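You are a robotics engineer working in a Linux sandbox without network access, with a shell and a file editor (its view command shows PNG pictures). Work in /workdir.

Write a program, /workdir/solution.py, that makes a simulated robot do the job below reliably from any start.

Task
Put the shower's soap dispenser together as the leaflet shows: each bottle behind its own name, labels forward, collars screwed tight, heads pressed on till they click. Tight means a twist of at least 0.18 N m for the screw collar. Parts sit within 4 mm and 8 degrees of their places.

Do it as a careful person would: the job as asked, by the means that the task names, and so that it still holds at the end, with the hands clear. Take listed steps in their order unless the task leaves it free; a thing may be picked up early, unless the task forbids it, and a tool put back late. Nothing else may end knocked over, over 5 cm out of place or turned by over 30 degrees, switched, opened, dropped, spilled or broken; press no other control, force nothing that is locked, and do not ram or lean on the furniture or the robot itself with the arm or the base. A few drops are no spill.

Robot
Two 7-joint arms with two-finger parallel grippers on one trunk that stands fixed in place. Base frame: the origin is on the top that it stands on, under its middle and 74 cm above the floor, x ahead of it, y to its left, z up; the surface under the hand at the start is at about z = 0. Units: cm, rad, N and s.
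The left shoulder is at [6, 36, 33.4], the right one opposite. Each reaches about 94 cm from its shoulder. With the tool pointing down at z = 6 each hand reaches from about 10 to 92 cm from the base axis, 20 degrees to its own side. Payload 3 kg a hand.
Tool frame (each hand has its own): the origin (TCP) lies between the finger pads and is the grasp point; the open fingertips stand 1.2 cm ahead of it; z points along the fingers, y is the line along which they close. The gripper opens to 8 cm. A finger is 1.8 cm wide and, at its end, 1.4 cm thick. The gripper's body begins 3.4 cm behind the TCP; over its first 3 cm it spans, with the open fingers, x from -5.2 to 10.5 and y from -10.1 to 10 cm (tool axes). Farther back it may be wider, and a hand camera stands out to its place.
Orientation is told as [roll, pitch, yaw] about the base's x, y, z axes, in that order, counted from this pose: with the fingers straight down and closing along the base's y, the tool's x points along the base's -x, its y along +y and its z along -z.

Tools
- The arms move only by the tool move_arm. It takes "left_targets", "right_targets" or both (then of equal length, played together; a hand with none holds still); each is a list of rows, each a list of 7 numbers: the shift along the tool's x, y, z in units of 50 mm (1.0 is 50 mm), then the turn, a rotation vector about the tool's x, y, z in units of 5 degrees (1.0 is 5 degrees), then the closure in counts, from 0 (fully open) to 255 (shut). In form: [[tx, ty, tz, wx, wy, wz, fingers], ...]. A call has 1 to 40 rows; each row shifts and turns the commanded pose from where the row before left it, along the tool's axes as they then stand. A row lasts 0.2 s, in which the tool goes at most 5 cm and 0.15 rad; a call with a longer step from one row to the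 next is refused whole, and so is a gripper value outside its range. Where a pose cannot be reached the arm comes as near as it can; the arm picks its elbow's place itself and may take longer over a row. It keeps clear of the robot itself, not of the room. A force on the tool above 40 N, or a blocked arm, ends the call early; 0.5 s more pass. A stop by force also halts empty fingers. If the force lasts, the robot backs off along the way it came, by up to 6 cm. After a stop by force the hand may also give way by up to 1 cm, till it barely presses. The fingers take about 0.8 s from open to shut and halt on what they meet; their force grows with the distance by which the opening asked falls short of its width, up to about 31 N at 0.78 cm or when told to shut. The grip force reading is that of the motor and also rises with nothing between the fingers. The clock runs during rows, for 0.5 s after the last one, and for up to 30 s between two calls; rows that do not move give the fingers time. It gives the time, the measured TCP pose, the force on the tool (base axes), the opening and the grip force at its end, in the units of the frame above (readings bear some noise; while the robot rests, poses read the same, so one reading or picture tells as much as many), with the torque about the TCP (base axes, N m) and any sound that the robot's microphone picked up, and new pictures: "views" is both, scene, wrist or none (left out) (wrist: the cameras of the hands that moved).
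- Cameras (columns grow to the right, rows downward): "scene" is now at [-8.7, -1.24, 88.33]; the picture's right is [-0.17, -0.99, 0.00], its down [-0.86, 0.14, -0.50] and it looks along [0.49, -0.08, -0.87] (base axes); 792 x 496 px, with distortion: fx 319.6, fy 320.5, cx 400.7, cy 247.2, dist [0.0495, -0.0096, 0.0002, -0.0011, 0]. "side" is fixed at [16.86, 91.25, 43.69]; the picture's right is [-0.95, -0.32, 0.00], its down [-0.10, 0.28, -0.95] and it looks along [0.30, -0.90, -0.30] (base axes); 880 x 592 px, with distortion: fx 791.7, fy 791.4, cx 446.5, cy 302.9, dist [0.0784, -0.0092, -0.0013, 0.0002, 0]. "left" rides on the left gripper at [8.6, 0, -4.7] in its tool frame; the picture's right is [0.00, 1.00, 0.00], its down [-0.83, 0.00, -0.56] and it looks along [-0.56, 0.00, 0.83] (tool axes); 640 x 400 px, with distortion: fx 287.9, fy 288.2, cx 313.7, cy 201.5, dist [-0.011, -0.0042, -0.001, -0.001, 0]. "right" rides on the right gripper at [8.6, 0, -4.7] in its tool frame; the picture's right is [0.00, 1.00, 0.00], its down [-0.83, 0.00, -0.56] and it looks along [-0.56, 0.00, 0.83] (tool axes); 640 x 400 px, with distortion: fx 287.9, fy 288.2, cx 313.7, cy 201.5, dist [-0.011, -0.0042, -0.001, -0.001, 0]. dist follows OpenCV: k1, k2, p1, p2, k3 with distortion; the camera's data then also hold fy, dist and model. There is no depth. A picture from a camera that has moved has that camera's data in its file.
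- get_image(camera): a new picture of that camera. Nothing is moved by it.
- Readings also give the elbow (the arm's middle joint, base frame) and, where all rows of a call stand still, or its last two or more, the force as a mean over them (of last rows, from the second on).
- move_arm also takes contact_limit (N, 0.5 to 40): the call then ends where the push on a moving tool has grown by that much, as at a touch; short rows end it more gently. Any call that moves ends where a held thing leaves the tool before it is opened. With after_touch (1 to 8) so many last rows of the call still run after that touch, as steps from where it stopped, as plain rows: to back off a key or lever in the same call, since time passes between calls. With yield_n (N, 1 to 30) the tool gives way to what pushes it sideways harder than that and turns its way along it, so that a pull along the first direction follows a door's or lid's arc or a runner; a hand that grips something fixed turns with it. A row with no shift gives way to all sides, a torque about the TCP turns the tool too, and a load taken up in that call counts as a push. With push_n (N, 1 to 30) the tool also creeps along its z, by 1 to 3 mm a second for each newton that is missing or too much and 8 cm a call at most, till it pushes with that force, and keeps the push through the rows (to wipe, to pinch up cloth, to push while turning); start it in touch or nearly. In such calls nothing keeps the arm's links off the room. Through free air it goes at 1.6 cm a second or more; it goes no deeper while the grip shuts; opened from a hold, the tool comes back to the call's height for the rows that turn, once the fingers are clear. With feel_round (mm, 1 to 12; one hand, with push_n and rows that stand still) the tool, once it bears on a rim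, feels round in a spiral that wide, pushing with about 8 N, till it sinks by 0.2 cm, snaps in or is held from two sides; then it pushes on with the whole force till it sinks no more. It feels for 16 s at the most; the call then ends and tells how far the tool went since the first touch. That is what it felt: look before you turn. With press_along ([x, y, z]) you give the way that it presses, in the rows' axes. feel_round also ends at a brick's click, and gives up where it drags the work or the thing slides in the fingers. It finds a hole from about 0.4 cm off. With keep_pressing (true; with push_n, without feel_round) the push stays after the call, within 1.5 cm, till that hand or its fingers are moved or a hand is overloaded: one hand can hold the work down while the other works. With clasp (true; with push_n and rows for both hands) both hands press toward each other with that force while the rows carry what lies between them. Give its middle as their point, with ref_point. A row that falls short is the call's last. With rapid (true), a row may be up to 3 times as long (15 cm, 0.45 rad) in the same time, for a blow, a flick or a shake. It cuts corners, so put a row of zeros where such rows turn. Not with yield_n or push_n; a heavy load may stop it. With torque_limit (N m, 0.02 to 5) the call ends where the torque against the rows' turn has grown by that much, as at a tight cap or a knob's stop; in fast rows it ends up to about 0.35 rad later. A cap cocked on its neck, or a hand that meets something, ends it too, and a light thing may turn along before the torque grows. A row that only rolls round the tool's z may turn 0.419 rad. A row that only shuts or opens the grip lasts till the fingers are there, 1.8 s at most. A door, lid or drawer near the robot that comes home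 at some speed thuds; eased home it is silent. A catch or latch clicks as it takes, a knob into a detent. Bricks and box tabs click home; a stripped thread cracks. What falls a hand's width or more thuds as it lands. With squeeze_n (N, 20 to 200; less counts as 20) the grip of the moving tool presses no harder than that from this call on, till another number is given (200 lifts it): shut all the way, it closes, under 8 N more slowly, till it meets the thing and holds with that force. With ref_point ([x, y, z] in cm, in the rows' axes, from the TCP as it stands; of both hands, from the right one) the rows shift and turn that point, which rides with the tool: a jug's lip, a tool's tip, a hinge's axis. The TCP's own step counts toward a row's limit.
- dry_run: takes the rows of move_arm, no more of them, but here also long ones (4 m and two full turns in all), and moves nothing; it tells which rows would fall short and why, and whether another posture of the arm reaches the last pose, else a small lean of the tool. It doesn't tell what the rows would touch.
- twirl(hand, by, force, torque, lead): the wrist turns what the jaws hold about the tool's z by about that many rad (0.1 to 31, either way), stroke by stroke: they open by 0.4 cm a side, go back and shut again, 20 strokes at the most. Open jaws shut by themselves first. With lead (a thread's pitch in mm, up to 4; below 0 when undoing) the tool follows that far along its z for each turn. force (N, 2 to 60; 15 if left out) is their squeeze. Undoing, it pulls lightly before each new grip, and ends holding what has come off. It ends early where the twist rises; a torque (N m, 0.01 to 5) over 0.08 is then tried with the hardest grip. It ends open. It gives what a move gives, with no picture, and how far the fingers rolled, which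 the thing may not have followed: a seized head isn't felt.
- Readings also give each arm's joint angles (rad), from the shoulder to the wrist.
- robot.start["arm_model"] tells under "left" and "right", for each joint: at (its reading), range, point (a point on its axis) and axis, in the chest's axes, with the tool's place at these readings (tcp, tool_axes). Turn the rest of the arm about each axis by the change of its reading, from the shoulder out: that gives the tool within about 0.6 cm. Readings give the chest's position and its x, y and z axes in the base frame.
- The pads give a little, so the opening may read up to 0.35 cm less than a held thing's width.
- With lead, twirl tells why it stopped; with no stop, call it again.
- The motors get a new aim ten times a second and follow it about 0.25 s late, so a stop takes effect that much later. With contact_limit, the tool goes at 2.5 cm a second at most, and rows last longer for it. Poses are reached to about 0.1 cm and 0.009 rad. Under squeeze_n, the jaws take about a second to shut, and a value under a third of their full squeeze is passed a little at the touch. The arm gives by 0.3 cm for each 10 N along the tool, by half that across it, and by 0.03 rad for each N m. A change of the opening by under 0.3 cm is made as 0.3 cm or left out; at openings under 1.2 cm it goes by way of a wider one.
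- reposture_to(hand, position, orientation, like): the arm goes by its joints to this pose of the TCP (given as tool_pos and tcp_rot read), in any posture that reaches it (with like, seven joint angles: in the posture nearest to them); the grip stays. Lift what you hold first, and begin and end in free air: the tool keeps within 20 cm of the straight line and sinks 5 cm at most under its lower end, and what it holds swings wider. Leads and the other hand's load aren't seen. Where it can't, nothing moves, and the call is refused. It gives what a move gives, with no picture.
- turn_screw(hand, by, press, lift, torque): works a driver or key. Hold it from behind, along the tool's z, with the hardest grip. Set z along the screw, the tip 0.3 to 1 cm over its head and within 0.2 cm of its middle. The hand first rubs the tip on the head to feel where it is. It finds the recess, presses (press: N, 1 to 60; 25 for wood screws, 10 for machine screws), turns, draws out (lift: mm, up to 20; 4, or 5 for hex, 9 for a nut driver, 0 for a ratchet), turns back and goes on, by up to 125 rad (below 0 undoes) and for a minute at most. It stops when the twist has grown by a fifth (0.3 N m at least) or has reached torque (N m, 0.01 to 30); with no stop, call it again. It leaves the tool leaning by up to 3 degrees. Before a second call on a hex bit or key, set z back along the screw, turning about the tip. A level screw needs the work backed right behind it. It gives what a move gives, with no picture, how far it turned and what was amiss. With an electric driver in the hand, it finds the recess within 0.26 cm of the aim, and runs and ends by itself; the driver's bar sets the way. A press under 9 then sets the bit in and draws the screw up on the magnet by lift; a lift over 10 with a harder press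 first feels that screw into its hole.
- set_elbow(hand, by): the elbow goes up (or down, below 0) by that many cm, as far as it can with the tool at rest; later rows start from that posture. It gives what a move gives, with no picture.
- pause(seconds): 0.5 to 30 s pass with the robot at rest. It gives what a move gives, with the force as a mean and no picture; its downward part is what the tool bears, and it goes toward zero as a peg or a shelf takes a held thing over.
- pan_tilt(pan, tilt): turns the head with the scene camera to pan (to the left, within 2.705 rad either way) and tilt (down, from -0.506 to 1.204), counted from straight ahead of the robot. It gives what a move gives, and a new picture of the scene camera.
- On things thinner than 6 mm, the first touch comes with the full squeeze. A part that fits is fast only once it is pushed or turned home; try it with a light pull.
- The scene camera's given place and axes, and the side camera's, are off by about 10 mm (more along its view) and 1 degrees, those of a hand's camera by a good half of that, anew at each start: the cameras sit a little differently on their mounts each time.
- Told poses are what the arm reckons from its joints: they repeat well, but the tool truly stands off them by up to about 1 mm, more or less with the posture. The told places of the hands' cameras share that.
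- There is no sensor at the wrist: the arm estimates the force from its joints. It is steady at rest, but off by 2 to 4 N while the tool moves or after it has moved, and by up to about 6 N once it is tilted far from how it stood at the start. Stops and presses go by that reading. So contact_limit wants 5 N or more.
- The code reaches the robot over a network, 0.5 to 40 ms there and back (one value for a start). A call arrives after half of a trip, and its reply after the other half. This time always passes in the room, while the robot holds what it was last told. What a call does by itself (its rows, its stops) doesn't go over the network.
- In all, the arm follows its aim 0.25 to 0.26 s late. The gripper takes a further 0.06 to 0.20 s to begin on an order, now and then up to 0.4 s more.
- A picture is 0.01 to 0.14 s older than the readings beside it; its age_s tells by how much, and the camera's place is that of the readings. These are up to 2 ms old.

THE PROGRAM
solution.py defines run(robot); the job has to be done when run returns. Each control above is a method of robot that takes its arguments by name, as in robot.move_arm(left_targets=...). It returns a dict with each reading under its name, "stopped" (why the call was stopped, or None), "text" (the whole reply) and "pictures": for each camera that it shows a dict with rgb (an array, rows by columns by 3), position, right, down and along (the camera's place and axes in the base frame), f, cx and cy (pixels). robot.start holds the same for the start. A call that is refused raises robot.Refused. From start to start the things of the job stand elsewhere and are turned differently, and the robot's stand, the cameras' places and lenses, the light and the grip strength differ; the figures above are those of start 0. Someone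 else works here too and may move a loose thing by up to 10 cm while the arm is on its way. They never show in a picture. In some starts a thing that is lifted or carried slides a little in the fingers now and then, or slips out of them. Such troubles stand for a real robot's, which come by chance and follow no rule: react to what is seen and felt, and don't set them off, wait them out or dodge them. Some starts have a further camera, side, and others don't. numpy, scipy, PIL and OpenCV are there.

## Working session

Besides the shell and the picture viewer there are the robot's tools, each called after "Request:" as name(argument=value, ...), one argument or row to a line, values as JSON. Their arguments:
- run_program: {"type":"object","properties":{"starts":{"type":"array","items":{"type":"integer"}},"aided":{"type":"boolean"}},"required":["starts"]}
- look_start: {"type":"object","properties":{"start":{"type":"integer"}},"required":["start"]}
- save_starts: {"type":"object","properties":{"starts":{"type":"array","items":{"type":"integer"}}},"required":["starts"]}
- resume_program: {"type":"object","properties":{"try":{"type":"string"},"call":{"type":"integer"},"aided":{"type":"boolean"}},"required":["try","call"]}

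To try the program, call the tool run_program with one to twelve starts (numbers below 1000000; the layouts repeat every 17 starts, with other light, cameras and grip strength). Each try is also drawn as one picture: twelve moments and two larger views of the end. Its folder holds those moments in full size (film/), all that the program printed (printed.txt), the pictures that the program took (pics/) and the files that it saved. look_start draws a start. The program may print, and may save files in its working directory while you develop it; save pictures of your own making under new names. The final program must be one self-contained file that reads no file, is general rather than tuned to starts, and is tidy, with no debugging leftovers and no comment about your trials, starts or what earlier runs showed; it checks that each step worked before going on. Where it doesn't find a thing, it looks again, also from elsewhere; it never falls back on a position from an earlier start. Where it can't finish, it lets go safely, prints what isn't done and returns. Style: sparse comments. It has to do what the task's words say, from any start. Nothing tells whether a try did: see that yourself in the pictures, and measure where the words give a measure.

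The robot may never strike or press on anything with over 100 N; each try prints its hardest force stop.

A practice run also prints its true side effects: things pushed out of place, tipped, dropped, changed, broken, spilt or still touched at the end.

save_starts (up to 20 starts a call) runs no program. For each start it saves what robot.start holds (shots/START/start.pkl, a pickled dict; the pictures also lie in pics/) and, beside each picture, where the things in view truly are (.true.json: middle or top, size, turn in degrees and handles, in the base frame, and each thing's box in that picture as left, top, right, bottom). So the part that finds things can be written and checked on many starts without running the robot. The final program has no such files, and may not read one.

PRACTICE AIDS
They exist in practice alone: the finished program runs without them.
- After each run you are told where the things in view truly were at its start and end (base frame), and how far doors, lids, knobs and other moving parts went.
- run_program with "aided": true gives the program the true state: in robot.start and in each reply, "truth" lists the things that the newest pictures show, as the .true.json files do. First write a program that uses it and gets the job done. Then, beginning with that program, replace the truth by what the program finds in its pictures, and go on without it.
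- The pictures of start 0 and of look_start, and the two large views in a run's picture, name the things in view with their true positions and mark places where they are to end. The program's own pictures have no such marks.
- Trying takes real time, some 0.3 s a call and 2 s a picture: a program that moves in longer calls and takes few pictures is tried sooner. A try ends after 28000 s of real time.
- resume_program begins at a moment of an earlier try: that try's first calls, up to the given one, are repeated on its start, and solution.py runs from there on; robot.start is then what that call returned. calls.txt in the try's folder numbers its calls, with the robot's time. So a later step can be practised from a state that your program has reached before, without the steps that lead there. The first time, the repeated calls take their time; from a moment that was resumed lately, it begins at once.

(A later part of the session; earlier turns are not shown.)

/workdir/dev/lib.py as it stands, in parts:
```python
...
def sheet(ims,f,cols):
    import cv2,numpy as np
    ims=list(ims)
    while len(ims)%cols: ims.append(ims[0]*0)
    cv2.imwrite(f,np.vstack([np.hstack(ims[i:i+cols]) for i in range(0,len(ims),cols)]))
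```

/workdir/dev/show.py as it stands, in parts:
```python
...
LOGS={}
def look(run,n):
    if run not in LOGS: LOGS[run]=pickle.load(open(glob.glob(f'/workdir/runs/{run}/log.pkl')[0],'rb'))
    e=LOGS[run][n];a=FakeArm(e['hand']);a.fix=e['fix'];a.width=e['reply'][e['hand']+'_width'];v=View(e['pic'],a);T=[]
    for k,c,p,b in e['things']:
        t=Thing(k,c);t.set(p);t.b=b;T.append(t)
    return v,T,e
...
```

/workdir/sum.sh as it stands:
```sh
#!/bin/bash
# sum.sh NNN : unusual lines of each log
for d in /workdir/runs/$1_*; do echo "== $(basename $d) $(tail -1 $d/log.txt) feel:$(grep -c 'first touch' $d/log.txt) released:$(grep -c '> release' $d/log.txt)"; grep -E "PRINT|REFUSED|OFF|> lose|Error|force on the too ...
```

Request:
run_program(
  starts=[1,2,3,5,7,8,9,10,11,12],
  aided=true,
)

```text
start 1: the program ran to its end; ended at 90 s after 39 calls; force stops 0; side effects: none; picture: runs/015_start1/film.png
truly, at the start (base frame, cm): dispenser caddy middle [58.0, 5.6, 1.8], turned 179.0 degrees; drip tray middle [15.8, 4.4, 1.1], turned 80.0 degrees; green dispenser bottle middle [26.1, 30.4, 6.1], turned -93.0 degrees; dip pump middle [48.1, -14.0, 8.8], turned -62.0 degrees; orange dispenser bottle middle [37.2, 37.5, 6.1], turned -14.0 degrees; dip pump middle [50.9, -19.3, 8.8], turned -62.0 degrees; blue dispenser bottle middle [36.8, 22.7, 6.1], turned 96.0 degrees; dip pump middle [53.7, -24.7, 8.8], turned -62.0 degrees; screw collar middle [26.9, 2.0, 1.0], turned 118.0 degrees; pump head middle [31.4, -4.2, 1.1], turned -114.0 degrees; screw collar middle [37.9, -12.4, 1.0], turned 99.0 degrees; pump head middle [27.6, -10.4, 1.1], turned -71.0 degrees; screw collar middle [34.6, -22.7, 1.0], turned 60.0 degrees; pump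 head middle [15.5, -11.3, 1.1], turned -123.0 degrees; leaflet middle [62.1, 39.5, 13.3], turned -91.0 degrees; pump stand middle [50.9, -19.3, 6.1], turned -62.0 degrees
truly, at the end (base frame, cm): dispenser caddy middle [58.0, 5.6, 1.8], turned 179.0 degrees; drip tray middle [15.8, 4.4, 1.1], turned 80.0 degrees; green dispenser bottle middle [26.1, 30.4, 6.1], turned -93.0 degrees; dip pump middle [48.1, -14.0, 8.8], turned -62.0 degrees; orange dispenser bottle middle [37.2, 37.5, 6.1], turned -14.0 degrees; dip pump middle [50.9, -19.3, 8.8], turned -62.0 degrees; blue dispenser bottle middle [36.8, 22.7, 6.1], turned 96.0 degrees; dip pump middle [53.7, -24.7, 8.8], turned -62.0 degrees; screw collar middle [26.9, 2.0, 1.0], turned 118.0 degrees; pump head middle [31.4, -4.2, 1.1], turned -114.0 degrees; screw collar middle [37.9, -12.4, 1.0], turned 99.0 degrees; pump head middle [27.6, -10.4, 1.1], turned -71.0 degrees; screw collar middle [34.6, -22.7, 1.0], turned 60.0 degrees; pump head middle [15.5, -11.3, 1.1], turned -123.0 degrees; leaflet middle [62.1, 39.5, 13.3], turned -91.0 degrees; pump stand middle [50.9, -19.3, 6.1], turned -62.0 degrees
Traceback (most recent call last):
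  File "/workdir/dev/dbg.py", line 73, in run
    try: inner(robot)
         ~~~~~^^^^^^^
  File "solution.py", line 1325, in run
    Job(robot).run()
    ~~~~~~~~~~~~~~^^
  File "solution.py", line 1311, in run
    scene.face(bottle, views)
    ~~~~~~~~~~^^^^^^^^^^^^^^^
  File "solution.py", line 1077, in face
    raise Slipped(f"the label of the {bottle.name} is not to be seen")
<run_path>.Slipped: the label of the green bottle is not to be seen

start 2: the program ran to its end; ended at 228 s after 111 calls; force stops 0; side effects: none; picture: runs/015_start2/film.png
truly, at the start (base frame, cm): dispenser caddy middle [46.0, -17.8, 1.8], turned 177.0 degrees; drip tray middle [19.0, -18.7, 1.1], turned 26.0 degrees; green dispenser bottle middle [44.7, 18.5, 6.1], turned -61.0 degrees; dip pump middle [46.0, -40.2, 8.8], turned -81.0 degrees; orange dispenser bottle middle [27.0, -3.0, 6.1], turned 32.0 degrees; dip pump middle [47.0, -46.2, 8.8], turned -81.0 degrees; blue dispenser bottle middle [31.5, 11.8, 6.1], turned 172.0 degrees; dip pump middle [47.9, -52.1, 8.8], turned -81.0 degrees; screw collar middle [33.1, -32.2, 1.0], turned 90.0 degrees; pump head middle [22.9, -33.6, 1.1], turned -64.0 degrees; screw collar middle [39.0, -31.5, 1.0], turned 75.0 degrees; pump head middle [25.9, -41.4, 1.1], turned 91.0 degrees; screw collar middle [34.0, -49.9, 1.0], turned 81.0 degrees; pump head middle [33.5, -43.4, 1.1], turned -72.0 degrees; pump stand middle [47.0, -46.2, 6.1], turned -81.0 degrees; leaflet middle [62.8, 15.9, 13.3], turned -100.0 degrees
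truly, at the end (base frame, cm): dispenser caddy middle [46.0, -17.8, 1.8], turned 177.0 degrees; drip tray middle [46.2, -14.4, 3.9], turned -3.0 degrees; green dispenser bottle middle [46.3, 28.3, 2.5], turned -62.0 degrees; dip pump middle [46.0, -40.2, 8.8], turned -81.0 degrees; orange dispenser bottle middle [27.0, -3.0, 6.1], turned 32.0 degrees; dip pump middle [47.0, -46.2, 8.8], turned -81.0 degrees; blue dispenser bottle middle [31.5, 11.8, 6.1], turned 172.0 degrees; dip pump middle [47.9, -52.1, 8.8], turned -81.0 degrees; screw collar middle [33.1, -32.2, 1.0], turned 90.0 degrees; pump head middle [22.9, -33.6, 1.1], turned -64.0 degrees; screw collar middle [39.0, -31.5, 1.0], turned 75.0 degrees; pump head middle [25.9, -41.4, 1.1], turned 91.0 degrees; screw collar middle [34.0, -49.9, 1.0], turned 81.0 degrees; pump head middle [33.5, -43.4, 1.1], turned -72.0 degrees
Not done: the green bottle is nowhere to be seen

start 3: the program ran to its end; ended at 953 s after 420 calls; force stops 0; side effects: none; picture: runs/015_start3/film.png
truly, at the start (base frame, cm): dispenser caddy middle [44.6, 0.2, 1.8], turned -9.0 degrees; drip tray middle [15.7, 8.3, 1.1], turned -133.0 degrees; green dispenser bottle middle [38.8, 35.8, 6.1], turned -146.0 degrees; dip pump middle [41.1, -13.8, 8.8], turned -90.0 degrees; orange dispenser bottle middle [31.1, 25.2, 6.1], turned -65.0 degrees; dip pump middle [41.1, -19.8, 8.8], turned -90.0 degrees; blue dispenser bottle middle [42.4, 23.7, 6.1], turned -84.0 degrees; dip pump middle [41.1, -25.8, 8.8], turned -90.0 degrees; screw collar middle [26.9, -3.7, 1.0], turned 87.0 degrees; pump head middle [16.8, -4.8, 1.1], turned -70.0 degrees; screw collar middle [27.0, -11.4, 1.0], turned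 87.0 degrees; pump head middle [13.5, -13.5, 1.1], turned -105.0 degrees; screw collar middle [28.8, -24.9, 1.0], turned 61.0 degrees; pump head middle [11.7, -18.2, 1.1], turned -87.0 degrees; leaflet middle [60.3, 35.9, 13.3], turned -82.0 degrees; pump stand middle [41.1, -19.8, 6.1], turned -90.0 degrees
truly, at the end (base frame, cm): dispenser caddy middle [44.6, 0.2, 1.8], turned -9.0 degrees; drip tray middle [44.1, -3.2, 3.9], turned 171.0 degrees; green dispenser bottle middle [37.3, 4.1, 7.1], turned -9.0 degrees; dip pump middle [52.8, 1.8, 9.8], turned -84.0 degrees; orange dispenser bottle middle [45.1, 2.9, 7.1], turned -9.0 degrees; dip pump middle [45.1, 2.9, 9.8], turned -60.0 degrees; blue dispenser bottle middle [52.8, 1.8, 7.1], turned -8.0 degrees; dip pump middle [37.3, 4.1, 9.8], turned -71.0 degrees; screw collar middle [37.3, 4.1, 12.7], turned 59.0 degrees; pump head middle [37.1, 2.6, 17.4], turned -8.0 degrees; screw collar middle [45.1, 2.9, 12.7], turned 136.0 degrees; pump head middle [44.9, 1.4, 17.4], turned -5.0 degrees; screw collar middle [52.8, 1.8, 12.7], turned 127.0 degrees; pump head middle [52.6, 0.3, 17.4], turned -9.0 degrees

start 5: the program ran to its end; ended at 1097 s after 530 calls; force stops 0; side effects: none; picture: runs/015_start5/film.png
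truly, at the start (base frame, cm): dispenser caddy middle [44.9, -17.0, 1.8], turned -176.0 degrees; drip tray middle [26.8, -4.5, 1.1], turned 173.0 degrees; green dispenser bottle middle [40.4, 25.9, 6.1], turned -100.0 degrees; dip pump middle [43.0, -35.3, 8.8], turned -79.0 degrees; orange dispenser bottle middle [22.8, 7.3, 6.1], turned -112.0 degrees; dip pump middle [44.2, -41.2, 8.8], turned -79.0 degrees; blue dispenser bottle middle [33.2, 15.5, 6.1], turned -134.0 degrees; dip pump middle [45.4, -47.1, 8.8], turned -79.0 degrees; screw collar middle [27.1, -18.4, 1.0], turned 115.0 degrees; pump head middle [17.4, -21.5, 1.1], turned -83.0 degrees; screw collar middle [34.3, -33.2, 1.0], turned 106.0 degrees; pump head middle [21.0, -26.6, 1.1], turned -113.0 degrees; screw collar middle [32.4, -43.1, 1.0], turned 82.0 degrees; pump head middle [25.2, -42.7, 1.1], turned -97.0 degrees; leaflet middle [66.3, 17.6, 13.3], turned -82.0 degrees; pump stand middle [44.2, -41.2, 6.1], turned -79.0 degrees
truly, at the end (base frame, cm): dispenser caddy middle [44.9, -17.0, 1.8], turned -176.0 degrees; drip tray middle [44.8, -13.6, 3.9], turned -176.0 degrees; green dispenser bottle middle [52.9, -19.2, 7.1], turned -176.0 degrees; dip pump middle [37.5, -20.4, 9.8], turned -52.0 degrees; orange dispenser bottle middle [45.2, -19.9, 7.1], turned -176.0 degrees; dip pump middle [45.2, -19.9, 9.8], turned -61.0 degrees; blue dispenser bottle middle [37.4, -20.4, 7.1], turned -176.0 degrees; dip pump middle [52.9, -19.2, 9.8], turned -34.0 degrees; screw collar middle [52.9, -19.2, 12.7], turned 148.0 degrees; pump head middle [52.8, -17.7, 17.4], turned -176.0 degrees; screw collar middle [37.4, -20.4, 12.7], turned 105.0 degrees; pump head middle [37.3, -19.0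, 17.6], turned -175.0 degrees; screw collar middle [45.2, -19.9, 12.7], turned -3.0 degrees; pump head middle [45.0, -18.3, 17.4], turned -177.0 degrees

start 7: the program ran to its end; ended at 1081 s after 487 calls; force stops 0; side effects: none; picture: runs/015_start7/film.png
truly, at the start (base frame, cm): dispenser caddy middle [39.0, 9.7, 1.8], turned 127.0 degrees; drip tray middle [18.8, 11.5, 1.1], turned -84.0 degrees; green dispenser bottle middle [49.6, 43.1, 6.1], turned -100.0 degrees; dip pump middle [44.6, -10.3, 8.8], turned -73.0 degrees; orange dispenser bottle middle [26.0, 28.9, 6.1], turned -138.0 degrees; dip pump middle [46.4, -16.0, 8.8], turned -73.0 degrees; blue dispenser bottle middle [50.7, 33.4, 6.1], turned -139.0 degrees; dip pump middle [48.2, -21.8, 8.8], turned -73.0 degrees; screw collar middle [35.0, -8.0, 1.0], turned 85.0 degrees; pump head middle [15.9, -3.2, 1.1], turned -90.0 degrees; screw collar middle [35.6, -15.8, 1.0], turned -38.0 degrees; pump head middle [28.5, -15.5, 1.1], turned -61.0 degrees; screw collar middle [34.2, -24.6, 1.0], turned 28.0 degrees; pump head middle [13.7, -9.3, 1.1], turned -61.0 degrees; leaflet middle [67.7, 39.1, 13.3], turned -94.0 degrees; pump stand middle [46.4, -16.0, 6.1], turned -73.0 degrees
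truly, at the end (base frame, cm): dispenser caddy middle [39.0, 9.7, 1.8], turned 127.0 degrees; drip tray middle [41.7, 11.7, 3.9], turned -53.0 degrees; green dispenser bottle middle [41.6, 1.8, 7.1], turned 127.0 degrees; dip pump middle [32.2, 14.3, 9.8], turned -43.0 degrees; orange dispenser bottle middle [36.8, 7.9, 7.1], turned 127.0 degrees; dip pump middle [36.8, 8.0, 9.8], turned -33.0 degrees; blue dispenser bottle middle [32.1, 14.3, 7.1], turned 127.0 degrees; dip pump middle [41.6, 1.8, 9.8], turned -43.0 degrees; screw collar middle [41.6, 1.8, 12.7], turned 103.0 degrees; pump head middle [42.7, 2.7, 17.4], turned 128.0 degrees; screw collar middle [36.8, 7.9, 12.7], turned -36.0 degrees; pump head middle [33.4, 15.3, 17.4], turned 127.0 degrees; screw collar middle [32.1, 14.3, 12.7], turned 60.0 degrees; pump head middle [38.0, 8.8, 17.6], turned 127.0 degrees

start 8: the program ran to its end; ended at 1026 s after 480 calls; force stops 0; side effects: pump head1 is still touched; picture: runs/015_start8/film.png
truly, at the start (base frame, cm): dispenser caddy middle [40.5, 0.8, 1.8], turned -65.0 degrees; drip tray middle [18.3, 12.4, 1.1], turned -95.0 degrees; green dispenser bottle middle [37.8, 20.5, 6.1], turned -85.0 degrees; dip pump middle [50.2, -23.1, 8.8], turned -73.0 degrees; orange dispenser bottle middle [32.5, 30.1, 6.1], turned -102.0 degrees; dip pump middle [51.9, -28.8, 8.8], turned -73.0 degrees; blue dispenser bottle middle [45.7, 26.0, 6.1], turned -15.0 degrees; dip pump middle [53.7, -34.6, 8.8], turned -73.0 degrees; screw collar middle [35.5, -21.2, 1.0], turned 101.0 degrees; pump head middle [16.6, -11.4, 1.1], turned -126.0 degrees; screw collar middle [40.1, -31.5, 1.0], turned 82.0 degrees; pump head middle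 [24.2, -23.4, 1.1], turned -72.0 degrees; screw collar middle [33.3, -28.7, 1.0], turned 104.0 degrees; pump head middle [24.1, -29.4, 1.1], turned -109.0 degrees; pump stand middle [51.9, -28.8, 6.1], turned -73.0 degrees; leaflet middle [65.5, 33.4, 13.3], turned -87.0 degrees
truly, at the end (base frame, cm): dispenser caddy middle [40.5, 0.8, 1.8], turned -65.0 degrees; drip tray middle [37.5, -0.6, 3.9], turned -66.0 degrees; green dispenser bottle middle [39.8, 9.1, 7.1], turned -66.0 degrees; dip pump middle [46.4, -5.1, 9.8], turned -47.0 degrees; orange dispenser bottle middle [44.7, 2.6, 9.6], turned -66.0 degrees; dip pump middle [44.4, 2.5, 12.3], turned -38.0 degrees; blue dispenser bottle middle [46.3, -5.1, 7.1], turned -64.0 degrees; dip pump middle [39.8, 9.1, 9.8], turned -17.0 degrees; screw collar middle [39.8, 9.1, 12.7], turned 120.0 degrees; pump head middle [38.4, 8.4, 17.5], turned -64.0 degrees; screw collar middle [46.3, -5.1, 12.7], turned 18.0 degrees; pump head middle [42.0, 1.7, 18.9], turned -73.0 degrees; screw collar middle [44.1, 2.3, 15.2], turned 114.0 degrees; pump head middle [24.1, -29.4, 1.1], turned -109.0 degrees; pump stand middle [51.9, -28.8, 6.1], turned -73.0 degrees; leaflet middle [65.5, 33.4, 13.3], turned -87.0 degrees
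Not done: the head cannot be put down

start 9: the program ran to its end; ended at 69 s after 35 calls; force stops 0; side effects: none; picture: runs/015_start9/film.png
truly, at the start (base frame, cm): dispenser caddy middle [54.9, 3.4, 1.8], turned -6.0 degrees; drip tray middle [29.6, 15.7, 1.1], turned -67.0 degrees; green dispenser bottle middle [44.2, 40.9, 6.1], turned 52.0 degrees; dip pump middle [44.5, -11.7, 8.8], turned -80.0 degrees; orange dispenser bottle middle [25.7, 30.1, 6.1], turned -99.0 degrees; dip pump middle [45.5, -17.6, 8.8], turned -80.0 degrees; blue dispenser bottle middle [47.9, 22.4, 6.1], turned 172.0 degrees; dip pump middle [46.5, -23.5, 8.8], turned -80.0 degrees; screw collar middle [35.3, -2.8, 1.0], turned 98.0 degrees; pump head middle [25.7, -1.4, 1.1], turned -56.0 degrees; screw collar middle [35.1, -13.0, 1.0], turned 72.0 degrees; pump head middle [20.6, -12.6, 1.1], turned 168.0 degrees; screw collar middle [35.4, -24.9, 1.0], turned 55.0 degrees; pump head middle [16.3, -21.3, 1.1], turned 54.0 degrees; leaflet middle [65.3, 40.7, 13.3], turned -85.0 degrees; pump stand middle [45.5, -17.6, 6.1], turned -80.0 degrees
truly, at the end (base frame, cm): dispenser caddy middle [54.9, 3.4, 1.8], turned -6.0 degrees; drip tray middle [29.6, 15.7, 1.1], turned -67.0 degrees; green dispenser bottle middle [44.2, 40.9, 6.1], turned 52.0 degrees; dip pump middle [44.5, -11.7, 8.8], turned -80.0 degrees; orange dispenser bottle middle [25.7, 30.1, 6.1], turned -99.0 degrees; dip pump middle [45.5, -17.6, 8.8], turned -80.0 degrees; blue dispenser bottle middle [47.9, 22.4, 6.1], turned 172.0 degrees; dip pump middle [46.5, -23.5, 8.8], turned -80.0 degrees; screw collar middle [35.3, -2.8, 1.0], turned 98.0 degrees; pump head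 middle [25.7, -1.4, 1.1], turned -56.0 degrees; screw collar middle [35.1, -13.0, 1.0], turned 72.0 degrees; pump head middle [20.6, -12.6, 1.1], turned 168.0 degrees; screw collar middle [35.4, -24.9, 1.0], turned 55.0 degrees; pump head middle [16.3, -21.3, 1.1], turned 54.0 degrees; pump stand middle [45.5, -17.6, 6.1], turned -80.0 degrees; leaflet middle [65.3, 40.7, 13.3], turned -85.0 degrees
Traceback (most recent call last):
  File "/workdir/dev/dbg.py", line 73, in run
    try: inner(robot)
         ~~~~~^^^^^^^
  File "solution.py", line 1325, in run
    Job(robot).run()
    ~~~~~~~~~~~~~~^^
  File "solution.py", line 1311, in run
    scene.face(bottle, views)
    ~~~~~~~~~~^^^^^^^^^^^^^^^
  File "solution.py", line 1077, in face
    raise Slipped(f"the label of the {bottle.name} is not to be seen")
<run_path>.Slipped: the label of the orange bottle is not to be seen

start 10: the program ran to its end; ended at 929 s after 430 calls; force stops 0; side effects: none; picture: runs/015_start10/film.png
truly, at the start (base frame, cm): dispenser caddy middle [39.7, 1.5, 1.8], turned -175.0 degrees; drip tray middle [28.0, -14.5, 1.1], turned 179.0 degrees; green dispenser bottle middle [39.6, 24.1, 6.1], turned -122.0 degrees; dip pump middle [50.7, -23.6, 8.8], turned -88.0 degrees; orange dispenser bottle middle [17.8, 8.1, 6.1], turned -138.0 degrees; dip pump middle [51.0, -29.6, 8.8], turned -88.0 degrees; blue dispenser bottle middle [30.6, 13.9, 6.1], turned 126.0 degrees; dip pump middle [51.2, -35.6, 8.8], turned -88.0 degrees; screw collar middle [40.4, -26.0, 1.0], turned -82.0 degrees; pump head middle [20.7, -24.0, 1.1], turned -62.0 degrees; screw collar middle [31.6, -25.5, 1.0], turned -95.0 degrees; pump head middle [13.4, -24.0, 1.1],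 turned -76.0 degrees; screw collar middle [34.0, -36.4, 1.0], turned 121.0 degrees; pump head middle [26.1, -38.8, 1.1], turned -89.0 degrees; leaflet middle [67.5, 19.6, 13.3], turned -100.0 degrees; pump stand middle [51.0, -29.6, 6.1], turned -88.0 degrees
truly, at the end (base frame, cm): dispenser caddy middle [39.7, 1.5, 1.8], turned -175.0 degrees; drip tray middle [39.5, 4.9, 3.9], turned -176.0 degrees; green dispenser bottle middle [47.7, -0.6, 7.1], turned -174.0 degrees; dip pump middle [32.1, -1.9, 9.8], turned -60.0 degrees; orange dispenser bottle middle [40.0, -1.2, 7.1], turned -175.0 degrees; dip pump middle [39.9, -1.2, 9.8], turned -60.0 degrees; blue dispenser bottle middle [32.2, -1.9, 7.1], turned -175.0 degrees; dip pump middle [47.7, -0.6, 9.8], turned -53.0 degrees; screw collar middle [47.7, -0.6, 12.7], turned -64.0 degrees; pump head middle [39.8, 0.3, 17.5], turned -174.0 degrees; screw collar middle [40.0, -1.2, 12.7], turned -80.0 degrees; pump head middle [32.0, -0.4, 17.4], turned -176.0 degrees; screw collar middle [32.2, -1.9, 12.7], turned 78.0 degrees; pump head middle [47.6, 0.9, 17.4], turned -175.0 degrees

start 11: the program ran to its end; ended at 319 s after 186 calls; force stops 0; side effects: none; picture: runs/015_start11/film.png
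truly, at the start (base frame, cm): dispenser caddy middle [58.9, -14.2, 1.8], turned 179.0 degrees; drip tray middle [24.0, -9.6, 1.1], turned -127.0 degrees; green dispenser bottle middle [44.9, 18.8, 6.1], turned -10.0 degrees; dip pump middle [47.5, -31.3, 8.8], turned -93.0 degrees; orange dispenser bottle middle [33.2, 7.7, 6.1], turned -35.0 degrees; dip pump middle [47.2, -37.3, 8.8], turned -93.0 degrees; blue dispenser bottle middle [51.2, -1.4, 6.1], turned -60.0 degrees; dip pump middle [47.0, -43.3, 8.8], turned -93.0 degrees; screw collar middle [33.4, -25.5, 1.0], turned 102.0 degrees; pump head middle [20.3, -23.3, 1.1], turned -117.0 degrees; screw collar middle [37.9, -35.3, 1.0], turned 167.0 degrees; pump head middle [12.9, -23.1, 1.1], turned -115.0 degrees; screw collar middle [39.0, -44.6, 1.0], turned 91.0 degrees; pump head middle [23.2, -39.6, 1.1], turned -150.0 degrees; pump stand middle [47.2, -37.3, 6.1], turned -93.0 degrees; leaflet middle [62.1, 25.7, 13.3], turned -86.0 degrees
truly, at the end (base frame, cm): dispenser caddy middle [58.9, -14.2, 1.8], turned 179.0 degrees; drip tray middle [59.1, -10.8, 3.9], turned 179.0 degrees; green dispenser bottle middle [66.6, -17.2, 7.1], turned 179.0 degrees; dip pump middle [47.5, -31.3, 8.8], turned -93.0 degrees; orange dispenser bottle middle [58.8, -17.0, 7.1], turned 179.0 degrees; dip pump middle [47.2, -37.3, 8.8], turned -93.0 degrees; blue dispenser bottle middle [55.0, 1.0, 6.2], turned -58.0 degrees; dip pump middle [47.0, -43.3, 8.8], turned -93.0 degrees; screw collar middle [33.4, -25.5, 1.0], turned 102.0 degrees; pump head middle [20.3, -23.3, 1.1], turned -117.0 degrees; screw collar middle [37.9, -35.3, 1.0], turned 167.0 degrees; pump head middle [12.9, -23.1, 1.1], turned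 -115.0 degrees; screw collar middle [39.0, -44.6, 1.0], turned 91.0 degrees; pump head middle [23.2, -39.6, 1.1], turned -150.0 degrees; pump stand middle [47.2, -37.3, 6.1], turned -93.0 degrees
Not done: the blue bottle is nowhere to be seen

start 12: the program ran to its end; ended at 1377 s after 642 calls; force stops 0; side effects: none; picture: runs/015_start12/film.png
truly, at the start (base frame, cm): dispenser caddy middle [33.4, 7.7, 1.8], turned 178.0 degrees; drip tray middle [14.8, -17.4, 1.1], turned -69.0 degrees; green dispenser bottle middle [45.5, 39.9, 6.1], turned -152.0 degrees; dip pump middle [51.8, -6.1, 8.8], turned -80.0 degrees; orange dispenser bottle middle [20.5, 33.0, 6.1], turned 77.0 degrees; dip pump middle [52.9, -12.0, 8.8], turned -80.0 degrees; blue dispenser bottle middle [32.9, 35.0, 6.1], turned 178.0 degrees; dip pump middle [54.0, -17.9, 8.8], turned -80.0 degrees; screw collar middle [37.8, -7.6, 1.0], turned -172.0 degrees; pump head middle [28.8, -5.8, 1.1], turned -90.0 degrees; screw collar middle [36.2, -14.4, 1.0], turned 62.0 degrees; pump head middle [27.0, -12.6, 1.1], turned -63.0 degrees; screw collar middle [43.1, -23.4, 1.0], turned 128.0 degrees; pump head middle [31.3, -26.3, 1.1], turned -114.0 degrees; leaflet middle [67.7, 26.4, 13.3], turned -86.0 degrees; pump stand middle [52.9, -12.0, 6.1], turned -80.0 degrees
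truly, at the end (base frame, cm): dispenser caddy middle [33.4, 7.7, 1.8], turned 178.0 degrees; drip tray middle [33.6, 11.0, 3.9], turned 178.0 degrees; green dispenser bottle middle [41.2, 4.7, 7.1], turned 178.0 degrees; dip pump middle [25.5, 5.3, 9.8], turned -47.0 degrees; orange dispenser bottle middle [33.3, 4.8, 7.1], turned 179.0 degrees; dip pump middle [33.3, 4.9, 9.8], turned -47.0 degrees; blue dispenser bottle middle [25.5, 5.2, 7.1], turned 178.0 degrees; dip pump middle [41.1, 4.6, 9.8], turned -45.0 degrees; screw collar middle [33.3, 4.8, 12.7], turned -156.0 degrees; pump head middle [25.5, 6.8, 17.5], turned 177.0 degrees; screw collar middle [41.2, 4.7, 12.7], turned 66.0 degrees; pump head middle [41.1, 6.1, 17.4], turned 179.0 degrees; screw collar middle [25.5, 5.2, 12.7], turned 118.0 degrees; pump head middle [33.3, 6.4, 17.4], turned -180.0 degrees
```

```bash
cd /workdir; ./sum.sh 015 170 9
```

```text
== 015_start1 [  89.9 c39] cpu 22 feel:0 released:0
== 015_start10 [ 928.6 c430] cpu 81 feel:1 released:13
[ 789.9 c335] > lose head [ 22.1 -23.4   0. ]
[ 789.9 c335] PRINT the head is not where it was
== 015_start11 [ 319.2 c186] cpu 46 feel:0 released:3
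[ 138.7 c73] > lose green bottle [44.7 18.8  7.1]
[ 138.7 c73] PRINT the green bottle has slipped out of the right hand
[ 237.0 c146] > lose blue bottle [51.  -1.   7.8]
[ 237.0 c146] PRINT the blue bottle has slipped out of the right hand
[ 319.2 c186] PRINT Not done: the blue bottle is nowhere to be seen
== 015_start12 [1377.4 c642] cpu 123 feel:6 released:17
[  87.3 c35] PRINT no clear way for the left arm
[  87.3 c35] PRINT no clear way for the left arm
[  87.3 c35] PRINT no clear way for the left arm
[  87.3 c35] PRINT no clear way for the left arm
[ 107.0 c40] PRINT the right hand does not reach the tray that way
[ 115.8 c43] PRINT no clear way for the left arm
[ 659.3 c327] PRINT the collar is not where it was
[ 865.4 c395] PRINT the collar does not go into its place
[1070.1 c454] PRINT the head does not go into its place
== 015_start2 [ 228.5 c111] cpu 44 feel:0 released:1
[ 150.5 c73] > lose green bottle [44.2 18.  25.4]
[ 150.5 c73] PRINT the green bottle has slipped out of the right hand
[ 228.5 c111] PRINT Not done: the green bottle is nowhere to be seen
== 015_start3 [ 953.0 c420] cpu 74 feel:3 released:13
[ 900.1 c387] PRINT no clear way for the left arm
[ 900.1 c387] PRINT no clear way for the left arm
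== 015_start5 [1097.4 c530] cpu 105 feel:3 released:14
[ 131.4 c69] > lose green bottle [40.3 25.8  7. ]
[ 131.4 c69] PRINT the green bottle has slipped out of the right hand
[ 191.8 c115] > lose orange bottle [22.6  7.5  6.5]
[ 191.8 c115] PRINT the orange bottle has slipped out of the right hand
[ 575.5 c315] REFUSED reposture_to it found no way there; nothing moved {'position': [45.24, -19.62, 20.43], 'orientation': [-0.0, -0.27, -0.72], 'like': [0.34, -0.19, 0.
[ 875.5 c389] PRINT no clear way for the left arm
[ 898.5 c399] > lose head [ 26.8 -42.8   0. ]
[ 898.5 c399] PRINT the head is not where it was
[ 909.8 c404] PRINT no clear way for the left arm
== 015_start7 [1080.8 c487] cpu 82 feel:3 released:14
== 015_start8 [1025.8 c480] cpu 75 feel:6 released:12
[ 161.5 c93] PRINT no clear way for the right arm
[ 161.5 c93] PRINT no clear way for the right arm
[ 161.5 c93] PRINT no clear way for the right arm
[ 161.5 c93] PRINT no clear way for the right arm
[ 716.0 c340] PRINT the collar does not go into its place
[ 925.5 c426] PRINT the head does not go into its place
[ 959.0 c444] PRINT the head does not go into its place
[ 993.2 c463] PRINT the head does not go into its place
[1025.8 c480] PRINT the head does not go into its place
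== 015_start9 [  68.6 c35] cpu 19 feel:0 released:0
```

```bash
cd /workdir && for s in 2 5 11; do echo == $s; grep -B6 -A5 "> lose .* bottle" runs/015_start$s/log.txt | grep -v "v[0-9]* follow" | cut -c1-230; done
```

```text
== 2
[ 119.4 c54] > release tcp z 5.15 over seat 0.17
[ 121.6 c56] > take green bottle right cost 2.7 at [44.5 18.5  0. ] lean 0 final True
[ 148.4 c72] > put 
[ 150.5 c73]    move_arm right stopped:  row 5 (right hand): the held thing left the tool heard: thud [44.17, 17.93, 35.02] [-0.2, 1.0, 0.1] 1.89
[ 150.5 c73] > lose green bottle [44.2 18.  25.4]
[ 150.5 c73] PRINT the green bottle has slipped out of the right hand
[ 152.6 c75] > search 1 views ['green bottle'][('green dispenser bottle', [46.3, 28.3, 2.5], -62.0, 90)]
[ 152.6 c75] > search 1 views ['green bottle'][('green dispenser bottle', [46.3, 28.3, 2.5], -62.0, 90)]
[ 155.4 c77] > search 1 views ['green bottle'][('green dispenser bottle', [46.3, 28.3, 2.5], -62.0, 90)]
[ 155.4 c77] > search 2 views ['green bottle'][('green dispenser bottle', [46.3, 28.3, 2.5], -62.0, 90)]
== 5
[ 103.3 c51]     v15 see_hold tray s0.66 n446 moved 0.10/0.7 err -0.03 -0.06 0.04 yaw -0.2 tilt 0/0.6
[ 103.3 c51] > release tcp z 5.14 over seat 0.04
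[ 105.4 c53] > take green bottle right cost 2.6 at [40.5 26.1  0. ] lean 0 final True
[ 131.4 c69]    move_arm right stopped:  row 5 (right hand): the held thing left the tool heard: None [40.31, 25.9, 16.68] [1.1, 1.9, -0.1] 3.03
[ 131.4 c69] > lose green bottle [40.3 25.8  7. ]
[ 131.4 c69] PRINT the green bottle has slipped out of the right hand
[ 135.6 c73] > search 1 views ['green bottle'][('green dispenser bottle', [40.5, 25.8, 6.1], -99.0, 0)]
[ 135.6 c73] > search 1 views [][]
--
[ 174.7 c100]     v26 see_hold green bottle s0.75 n155 moved 0.11/0.2 err -0.18 0.18 0.04 yaw 0.2 tilt 0/0.3
[ 174.7 c100] > release tcp z 10.57 over seat -0.00
[ 176.7 c102] > take orange bottle right cost 2.4 at [22.8  7.5  0. ] lean 0 final True
[ 191.8 c115]    move_arm right stopped:  row 5 (right hand): the held thing left the tool heard: None [22.65, 7.55, 16.11] [0.0, 1.3, -1.1] 0.59
[ 191.8 c115] > lose orange bottle [22.6  7.5  6.5]
[ 191.8 c115] PRINT the orange bottle has slipped out of the right hand
[ 196.3 c119] > search 1 views ['orange bottle'][('orange dispenser bottle', [22.5, 7.3, 6.1], -110.0, 0)]
[ 196.3 c119] > search 1 views [][]
== 11
[ 110.0 c55]     v16 see_hold tray s0.80 n409 moved 0.07/0.2 err -0.11 -0.12 0.17 yaw -0.3 tilt 0/0.1
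[ 110.0 c55] > release tcp z 5.08 over seat 0.12
[ 112.2 c57] > take green bottle right cost 2.6 at [45.  18.8  0. ] lean 0 final True
[ 138.7 c73]    move_arm right stopped:  row 5 (right hand): the held thing left the tool heard: None [44.63, 18.83, 16.62] [1.3, 1.4, -0.9] 0.88
[ 138.7 c73] > lose green bottle [44.7 18.8  7.1]
[ 138.7 c73] PRINT the green bottle has slipped out of the right hand
[ 143.7 c77] > search 1 views ['green bottle'][('green dispenser bottle', [44.6, 17.7, 6.1], -10.0, 0)]
[ 143.7 c77] > search 1 views [][]
--
[ 218.4 c130] > release tcp z 10.59 over seat 0.12
[ 220.4 c132] > take blue bottle right cost 2.6 at [51.3 -1.3  0. ] lean 0 final True
[ 236.3 c145] > put 
[ 237.0 c146]    move_arm right stopped:  row 1 (right hand): the held thing left the tool heard: None [51.03, -1.03, 17.42] [-0.7, 1.5, -2.4] 0.0
[ 237.0 c146] > lose blue bottle [51.  -1.   7.8]
[ 237.0 c146] PRINT the blue bottle has slipped out of the right hand
[ 241.8 c150] > search 1 views ['blue bottle'][('blue dispenser bottle', [55.0, 1.0, 6.2], -58.0, 39)]
[ 241.8 c150] > search 1 views ['blue bottle'][('blue dispenser bottle', [55.0, 1.0, 6.2], -58.0, 39)]
[ 244.5 c152] > search 1 views ['blue bottle'][('blue dispenser bottle', [55.0, 1.0, 6.2], -58.0, 39)]
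[ 244.5 c152] > search 2 views ['blue bottle'][('blue dispenser bottle', [55.0, 1.0, 6.2], -58.0, 39)]
```

```bash
cd /workdir && for s in 2 5 11; do echo == $s; grep -A14 "> take green" runs/015_start$s/log.txt | head -12 | cut -c1-160;  sed -n '68,74p' runs/015_start$s/calls.txt | tr '\n' ';'; echo; done; grep -h "see_hold.*bottle" runs/015*/log.txt | awk '{print $(NF-4)}' | sort | uniq -c | sort -k2 -n | tr '\n' ' '
```

```text
== 2
[ 121.6 c56] > take green bottle right cost 2.7 at [44.5 18.5  0. ] lean 0 final True
[ 139.1 c64]     v18 follow green bottle s0.94 n171 moved 0.14/2.5 err -0.10 0.13 0.00 yaw -1.2 tilt 0/0.0
[ 142.7 c68]     v19 follow green bottle s0.93 n227 moved 0.06/0.9 err -0.13 0.18 0.00 yaw -0.3 tilt 0/0.0
[ 148.4 c72] > put 
[ 150.5 c73]    move_arm right stopped:  row 5 (right hand): the held thing left the tool heard: thud [44.17, 17.93, 35.02] [-0.2, 1.0, 0.1] 1.89
[ 150.5 c73] > lose green bottle [44.2 18.  25.4]
[ 150.5 c73] PRINT the green bottle has slipped out of the right hand
[ 152.6 c75] > search 1 views ['green bottle'][('green dispenser bottle', [46.3, 28.3, 2.5], -62.0, 90)]
[ 152.6 c75] > search 1 views ['green bottle'][('green dispenser bottle', [46.3, 28.3, 2.5], -62.0, 90)]
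[ 155.4 c77] > search 1 views ['green bottle'][('green dispenser bottle', [46.3, 28.3, 2.5], -62.0, 90)]
[ 155.4 c77] > search 2 views ['green bottle'][('green dispenser bottle', [46.3, 28.3, 2.5], -62.0, 90)]
[ 158.9 c79] > search 1 views ['green bottle'][('green dispenser bottle', [46.3, 28.3, 2.5], -62.0, 90)]
68 142.7 s move_arm;69 143.5 s move_arm;70 145.2 s move_arm;71 146.8 s move_arm;72 148.4 s move_arm;73 150.5 s move_arm;74 151.7 s reposture_to;
== 5
[ 105.4 c53] > take green bottle right cost 2.6 at [40.5 26.1  0. ] lean 0 final True
[ 121.9 c61]     v16 follow green bottle s0.92 n173 moved 0.25/0.2 err -0.08 0.01 0.00 yaw 0.5 tilt 0/0.0
[ 125.6 c65]     v17 follow green bottle s0.89 n229 moved 0.05/0.2 err -0.13 0.01 0.00 yaw 0.6 tilt 0/0.0
[ 131.4 c69]    move_arm right stopped:  row 5 (right hand): the held thing left the tool heard: None [40.31, 25.9, 16.68] [1.1, 1.9, -0.1] 3.03
[ 131.4 c69] > lose green bottle [40.3 25.8  7. ]
[ 131.4 c69] PRINT the green bottle has slipped out of the right hand
[ 135.6 c73] > search 1 views ['green bottle'][('green dispenser bottle', [40.5, 25.8, 6.1], -99.0, 0)]
[ 135.6 c73] > search 1 views [][]
[ 138.2 c75]     v19 follow green bottle s0.93 n113 moved 0.10/1.0 err -0.14 0.07 0.00 yaw -0.8 tilt 0/0.0
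[ 143.2 c77]     v20 follow green bottle s0.79 n109 moved 0.18/0.4 err -0.01 0.20 0.00 yaw -0.4 tilt 0/0.0
[ 143.2 c77] > take green bottle right cost 2.6 at [40.5 26.   0. ] lean 0 final True
[ 150.4 c81]     v21 follow green bottle s0.94 n173 moved 0.25/0.2 err -0.16 -0.00 0.00 yaw -0.1 tilt 0/0.0
68 130.0 s move_arm;69 131.4 s move_arm;70 132.7 s move_arm;71 133.5 s move_arm;72 134.7 s reposture_to;73 135.6 s move_arm;74 137.2 s reposture_to;
== 11
[ 112.2 c57] > take green bottle right cost 2.6 at [45.  18.8  0. ] lean 0 final True
[ 129.4 c65]     v17 follow green bottle s0.95 n167 moved 0.24/0.3 err -0.17 0.01 0.00 yaw 0.4 tilt 0/0.0
[ 133.1 c69]     v18 follow green bottle s0.90 n221 moved 0.09/0.2 err -0.26 0.00 0.00 yaw 0.6 tilt 0/0.0
[ 138.7 c73]    move_arm right stopped:  row 5 (right hand): the held thing left the tool heard: None [44.63, 18.83, 16.62] [1.3, 1.4, -0.9] 0.88
[ 138.7 c73] > lose green bottle [44.7 18.8  7.1]
[ 138.7 c73] PRINT the green bottle has slipped out of the right hand
[ 143.7 c77] > search 1 views ['green bottle'][('green dispenser bottle', [44.6, 17.7, 6.1], -10.0, 0)]
[ 143.7 c77] > search 1 views [][]
[ 146.2 c79]     v20 follow green bottle s0.80 n112 moved 0.09/0.2 err -0.10 0.09 0.00 yaw -0.1 tilt 0/0.0
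[ 151.1 c81]     v21 follow green bottle s0.90 n109 moved 0.29/0.1 err 0.19 0.13 0.00 yaw -0.3 tilt 0/0.0
[ 151.1 c81] > take green bottle right cost 2.6 at [44.8 17.8  0. ] lean 0 final True
[ 158.3 c85]     v22 follow green bottle s0.95 n168 moved 0.37/0.4 err -0.16 0.02 0.00 yaw 0.2 tilt 0/0.0
68 132.1 s move_arm;69 133.1 s move_arm;70 133.9 s move_arm;71 135.6 s move_arm;72 137.3 s move_arm;73 138.7 s move_arm;74 139.9 s move_arm;
      1 -0.30       2 -0.15       1 -0.13       2 -0.12       1 -0.10       2 -0.08       2 -0.07       4 -0.06       9 -0.05       8 -0.04      10 -0.03      17 -0.02      14 -0.01       4 0.00       9 -0.00      18 0.01      15 0.02      14 0.03      10 0.04      12 0.05       6 0.06       6 0.07       5 0.08       1 0.09       6 0.10       3 0.11       1 0.12       4 0.13       1 0.15 
```

```bash
cd /workdir/dev && python - <<'EOF'
from show import *
ims=[]
for run,c in (('015_start11',146),('015_start2',73)):
    look(run,0)
    L=[i for i,e in enumerate(LOGS[run]) if e['call']>c][:2]
    for i in L: ims.append(LOGS[run][i]['pic']['rgb'][...,::-1])
sheet(ims,'/workdir/v/a.png',2)
EOF
```

```text
(no output)
```

View /workdir/v/a.png

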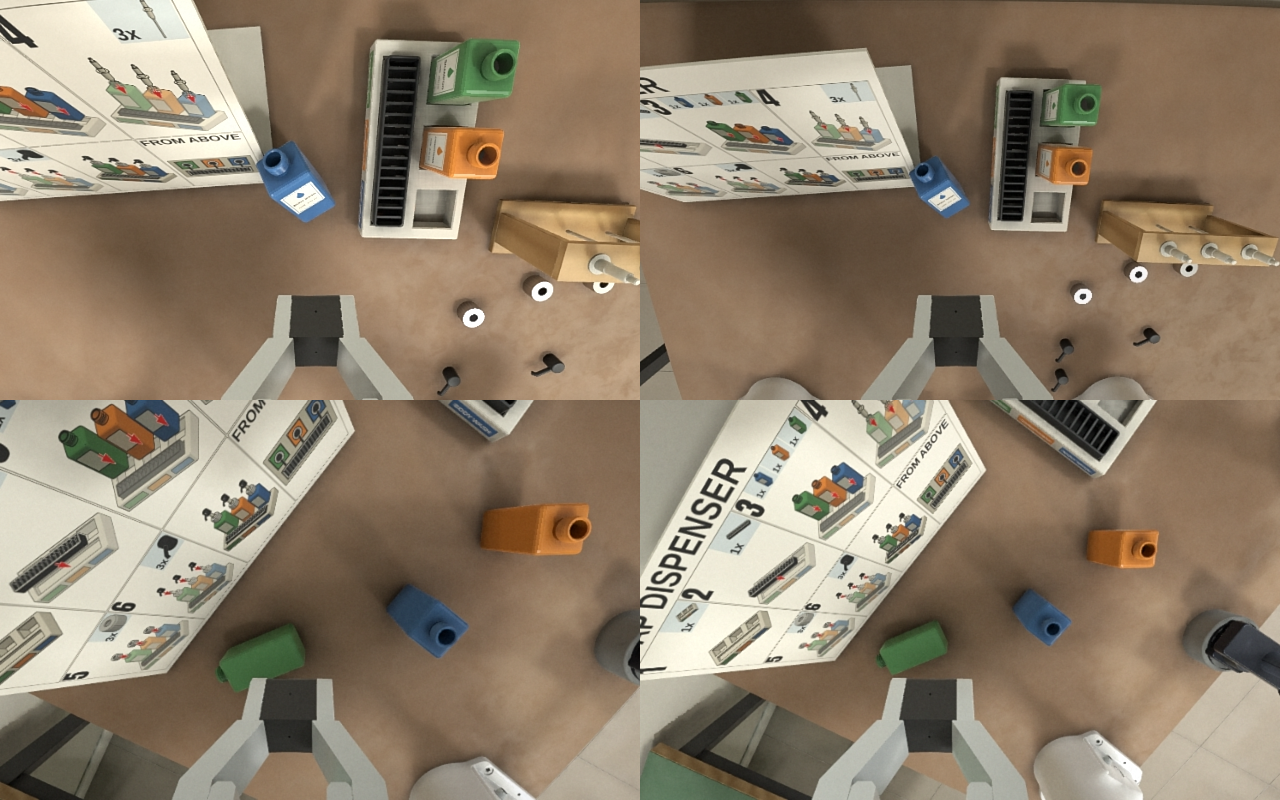

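```bash
cd /workdir && awk '/c31[5-9]\]|c3[2-6][0-9]\]/' runs/015_start8/log.txt | cut -c1-200 | sed 's/joints allow.*\/ the//' | head -70
```

```text
[ 683.0 c319]     v76 follow collar s1.00 n61 moved 0.04/0.0 err 0.04 0.07 0.00 yaw 0.0 tilt 0/0.0
[ 687.3 c323]     v77 follow collar s1.00 n95 moved 0.11/0.0 err 0.12 0.15 0.00 yaw 0.0 tilt 0/0.0
[ 692.5 c327] > put 
[ 699.3 c331]     v78 follow caddy s0.95 n195 moved 0.12/0.1 err -0.07 0.14 0.00 yaw -0.4 tilt 0/0.0
[ 699.3 c331]     v78 see_part blue bottle s0.64 n87 moved 0.07/0.0 err -0.10 0.11 -0.00 yaw -0.4 tilt 0/0.0
[ 699.3 c331]     v78 see_hold collar s0.61 n108 moved 0.12/0.0 err 0.22 0.14 -0.01 yaw 0.4 tilt 0/0.4
[ 699.3 c331]     v78 see_hold collar s0.62 n109 moved 0.12/0.4 err 0.20 0.13 0.02 yaw 0.4 tilt 0/0.5
[ 701.2 c333]     v79 follow caddy s0.88 n214 moved 0.04/0.0 err -0.05 0.11 0.00 yaw -0.4 tilt 0/0.0
[ 701.2 c333]     v79 see_part blue bottle s0.66 n85 moved 0.03/0.0 err -0.05 0.09 -0.00 yaw -0.4 tilt 0/0.0
[ 701.2 c333]     v79 see_hold collar s0.60 n107 moved 0.10/0.0 err 0.26 0.16 0.02 yaw 0.4 tilt 0/0.2
[ 701.2 c333]     v79 see_hold collar s0.63 n109 moved 0.11/0.3 err 0.17 0.15 0.09 yaw 0.4 tilt 0/0.3
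[ 703.0 c335]     v80 follow caddy s0.94 n194 moved 0.04/0.0 err -0.08 0.12 0.00 yaw -0.4 tilt 0/0.0
[ 703.0 c335]     v80 see_part blue bottle s0.70 n87 moved 0.01/0.0 err -0.07 0.11 -0.00 yaw -0.4 tilt 0/0.0
[ 703.0 c335]     v80 see_hold collar s0.62 n107 moved 0.10/0.0 err 0.24 0.17 0.01 yaw -0.1 tilt 0/0.6
[ 703.0 c335]     v80 see_hold collar s0.65 n109 moved 0.11/0.2 err 0.16 0.16 0.07 yaw -0.1 tilt 0/0.8
[ 706.5 c337]    move_arm left stopped:  row 10 (left hand): TOUCH heard: None [46.3, -5.02, 16.45] [1.5, -0.8, -1.8] 3.33
[ 707.4 c338]     v81 see_hold collar s0.47 n96 moved 0.11/0.0 err 0.32 0.17 0.09 yaw 0.4 tilt 2/0.3
[ 707.4 c338]     v81 see_hold collar s0.71 n100 moved 0.13/1.9 err 0.19 0.17 0.17 yaw 0.4 tilt 2/1.8
[ 715.1 c339]   TEXT move_arm left  left tool went since the first touch: [0.32, 0.2, -1.21] / stopped in row 3 (left hand): it sank and
[ 715.1 c339]    move_arm left stopped:  row 3 (left hand): it sank and bears again, or is held from two sides heard: None [46.67, -4.85, 15.21] [1.2, 0.0, -1.7] 3.29
[ 716.0 c340]     v82 see_hold collar s0.50 n85 moved 0.19/0.0 err -0.04 0.11 0.40 yaw 0.3 tilt 9/1.4
[ 716.0 c340]     v82 see_hold collar s0.78 n90 moved 0.12/4.7 err 0.09 0.15 0.52 yaw 0.2 tilt 9/6.1
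[ 716.0 c340] PRINT the collar does not go into its place
[ 722.7 c345]     v83 follow caddy s0.81 n165 moved 0.13/0.1 err 0.03 0.18 0.00 yaw -0.3 tilt 0/0.0
[ 722.7 c345]     v83 see_part blue bottle s0.75 n100 moved 0.15/0.0 err 0.08 0.06 0.00 yaw -0.3 tilt 0/0.0
[ 722.7 c345]     v83 see_hold collar s0.64 n118 moved 0.02/0.0 err 0.04 0.07 0.23 yaw 0.3 tilt 3/0.1
[ 722.7 c345]     v83 see_hold collar s0.70 n118 moved 0.04/1.5 err 0.07 0.04 0.22 yaw 0.3 tilt 3/1.5
[ 724.6 c347]     v84 follow caddy s0.82 n165 moved 0.02/0.0 err 0.03 0.17 0.00 yaw -0.3 tilt 0/0.0
[ 724.6 c347]     v84 see_part blue bottle s0.79 n100 moved 0.04/0.0 err 0.07 0.01 0.00 yaw -0.3 tilt 0/0.0
[ 724.6 c347]     v84 see_hold collar s0.64 n118 moved 0.06/0.0 err 0.08 0.03 0.21 yaw -0.2 tilt 3/0.1
[ 724.6 c347]     v84 see_hold collar s0.70 n119 moved 0.06/1.4 err 0.10 0.01 0.20 yaw -0.2 tilt 3/1.4
[ 726.5 c349]     v85 follow caddy s0.80 n165 moved 0.02/0.0 err 0.03 0.19 0.00 yaw -0.3 tilt 0/0.0
[ 726.5 c349]     v85 see_part blue bottle s0.80 n99 moved 0.01/0.0 err 0.07 0.02 -0.00 yaw -0.3 tilt 0/0.0
[ 726.5 c349]     v85 see_hold collar s0.64 n117 moved 0.04/0.0 err 0.08 0.04 0.22 yaw -0.2 tilt 3/0.1
[ 726.5 c349]     v85 see_hold collar s0.71 n118 moved 0.04/1.5 err 0.11 0.00 0.19 yaw -0.2 tilt 3/1.6
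[ 730.8 c351]    move_arm left stopped:  row 13 (left hand): TOUCH heard: None [46.54, -5.31, 14.31] [1.7, -1.2, 0.5] 3.29
[ 731.7 c352]     v86 see_hold collar s0.81 n86 moved 0.03/0.0 err 0.09 -0.01 0.11 yaw 0.3 tilt 0/0.5
[ 731.7 c352]     v86 see_hold collar s0.83 n86 moved 0.08/0.1 err 0.11 -0.04 0.07 yaw 0.3 tilt 0/0.6
[ 731.7 c352] > release tcp z 14.31 over seat 0.11
[ 733.7 c354] > screw 
[ 738.1 c358]     v87 follow caddy s0.97 n179 moved 0.02/0.0 err 0.01 0.19 0.00 yaw -0.3 tilt 0/0.0
[ 738.1 c358]     v87 see_part collar s0.93 n60 moved 0.08/0.0 err 0.04 -0.05 -0.00 yaw -0.3 tilt 0/0.0
[ 740.1 c360]     v88 follow caddy s0.89 n200 moved 0.02/0.0 err 0.01 0.17 0.00 yaw -0.3 tilt 0/0.0
[ 740.1 c360]     v88 see_part collar s0.82 n68 moved 0.03/0.0 err 0.05 -0.09 -0.00 yaw -0.3 tilt 0/0.0
[ 811.4 c364]   TEXT twirl fingers rolled: 18.85 / strokes: 7 [[-0.112, 0.564, 0.925, 2.112, -0.667, 0.763, -3.48]]
[ 811.4 c364]    twirl left stopped: None heard: None [46.17, -4.93, 14.2] [1.0, -1.9, -1.7] 5.14
[ 836.0 c365]   TEXT twirl fingers rolled: 0.663 / strokes: 2 / stopped: the twist at the wrist rose to the torque asked for [[0.447, 0.367, 0.347, 2.147, -0.201, 0.639, -0.302]]
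[ 836.0 c365]    twirl left stopped: the twist at the wrist rose to the torque asked for heard: None [46.12, -4.98, 14.19] [0.8, -0.7, -1.4] 5.07
[ 837.0 c366] > take head left cost 2.3 at [ 17.5 -12.4   0. ] lean 0 final True
```

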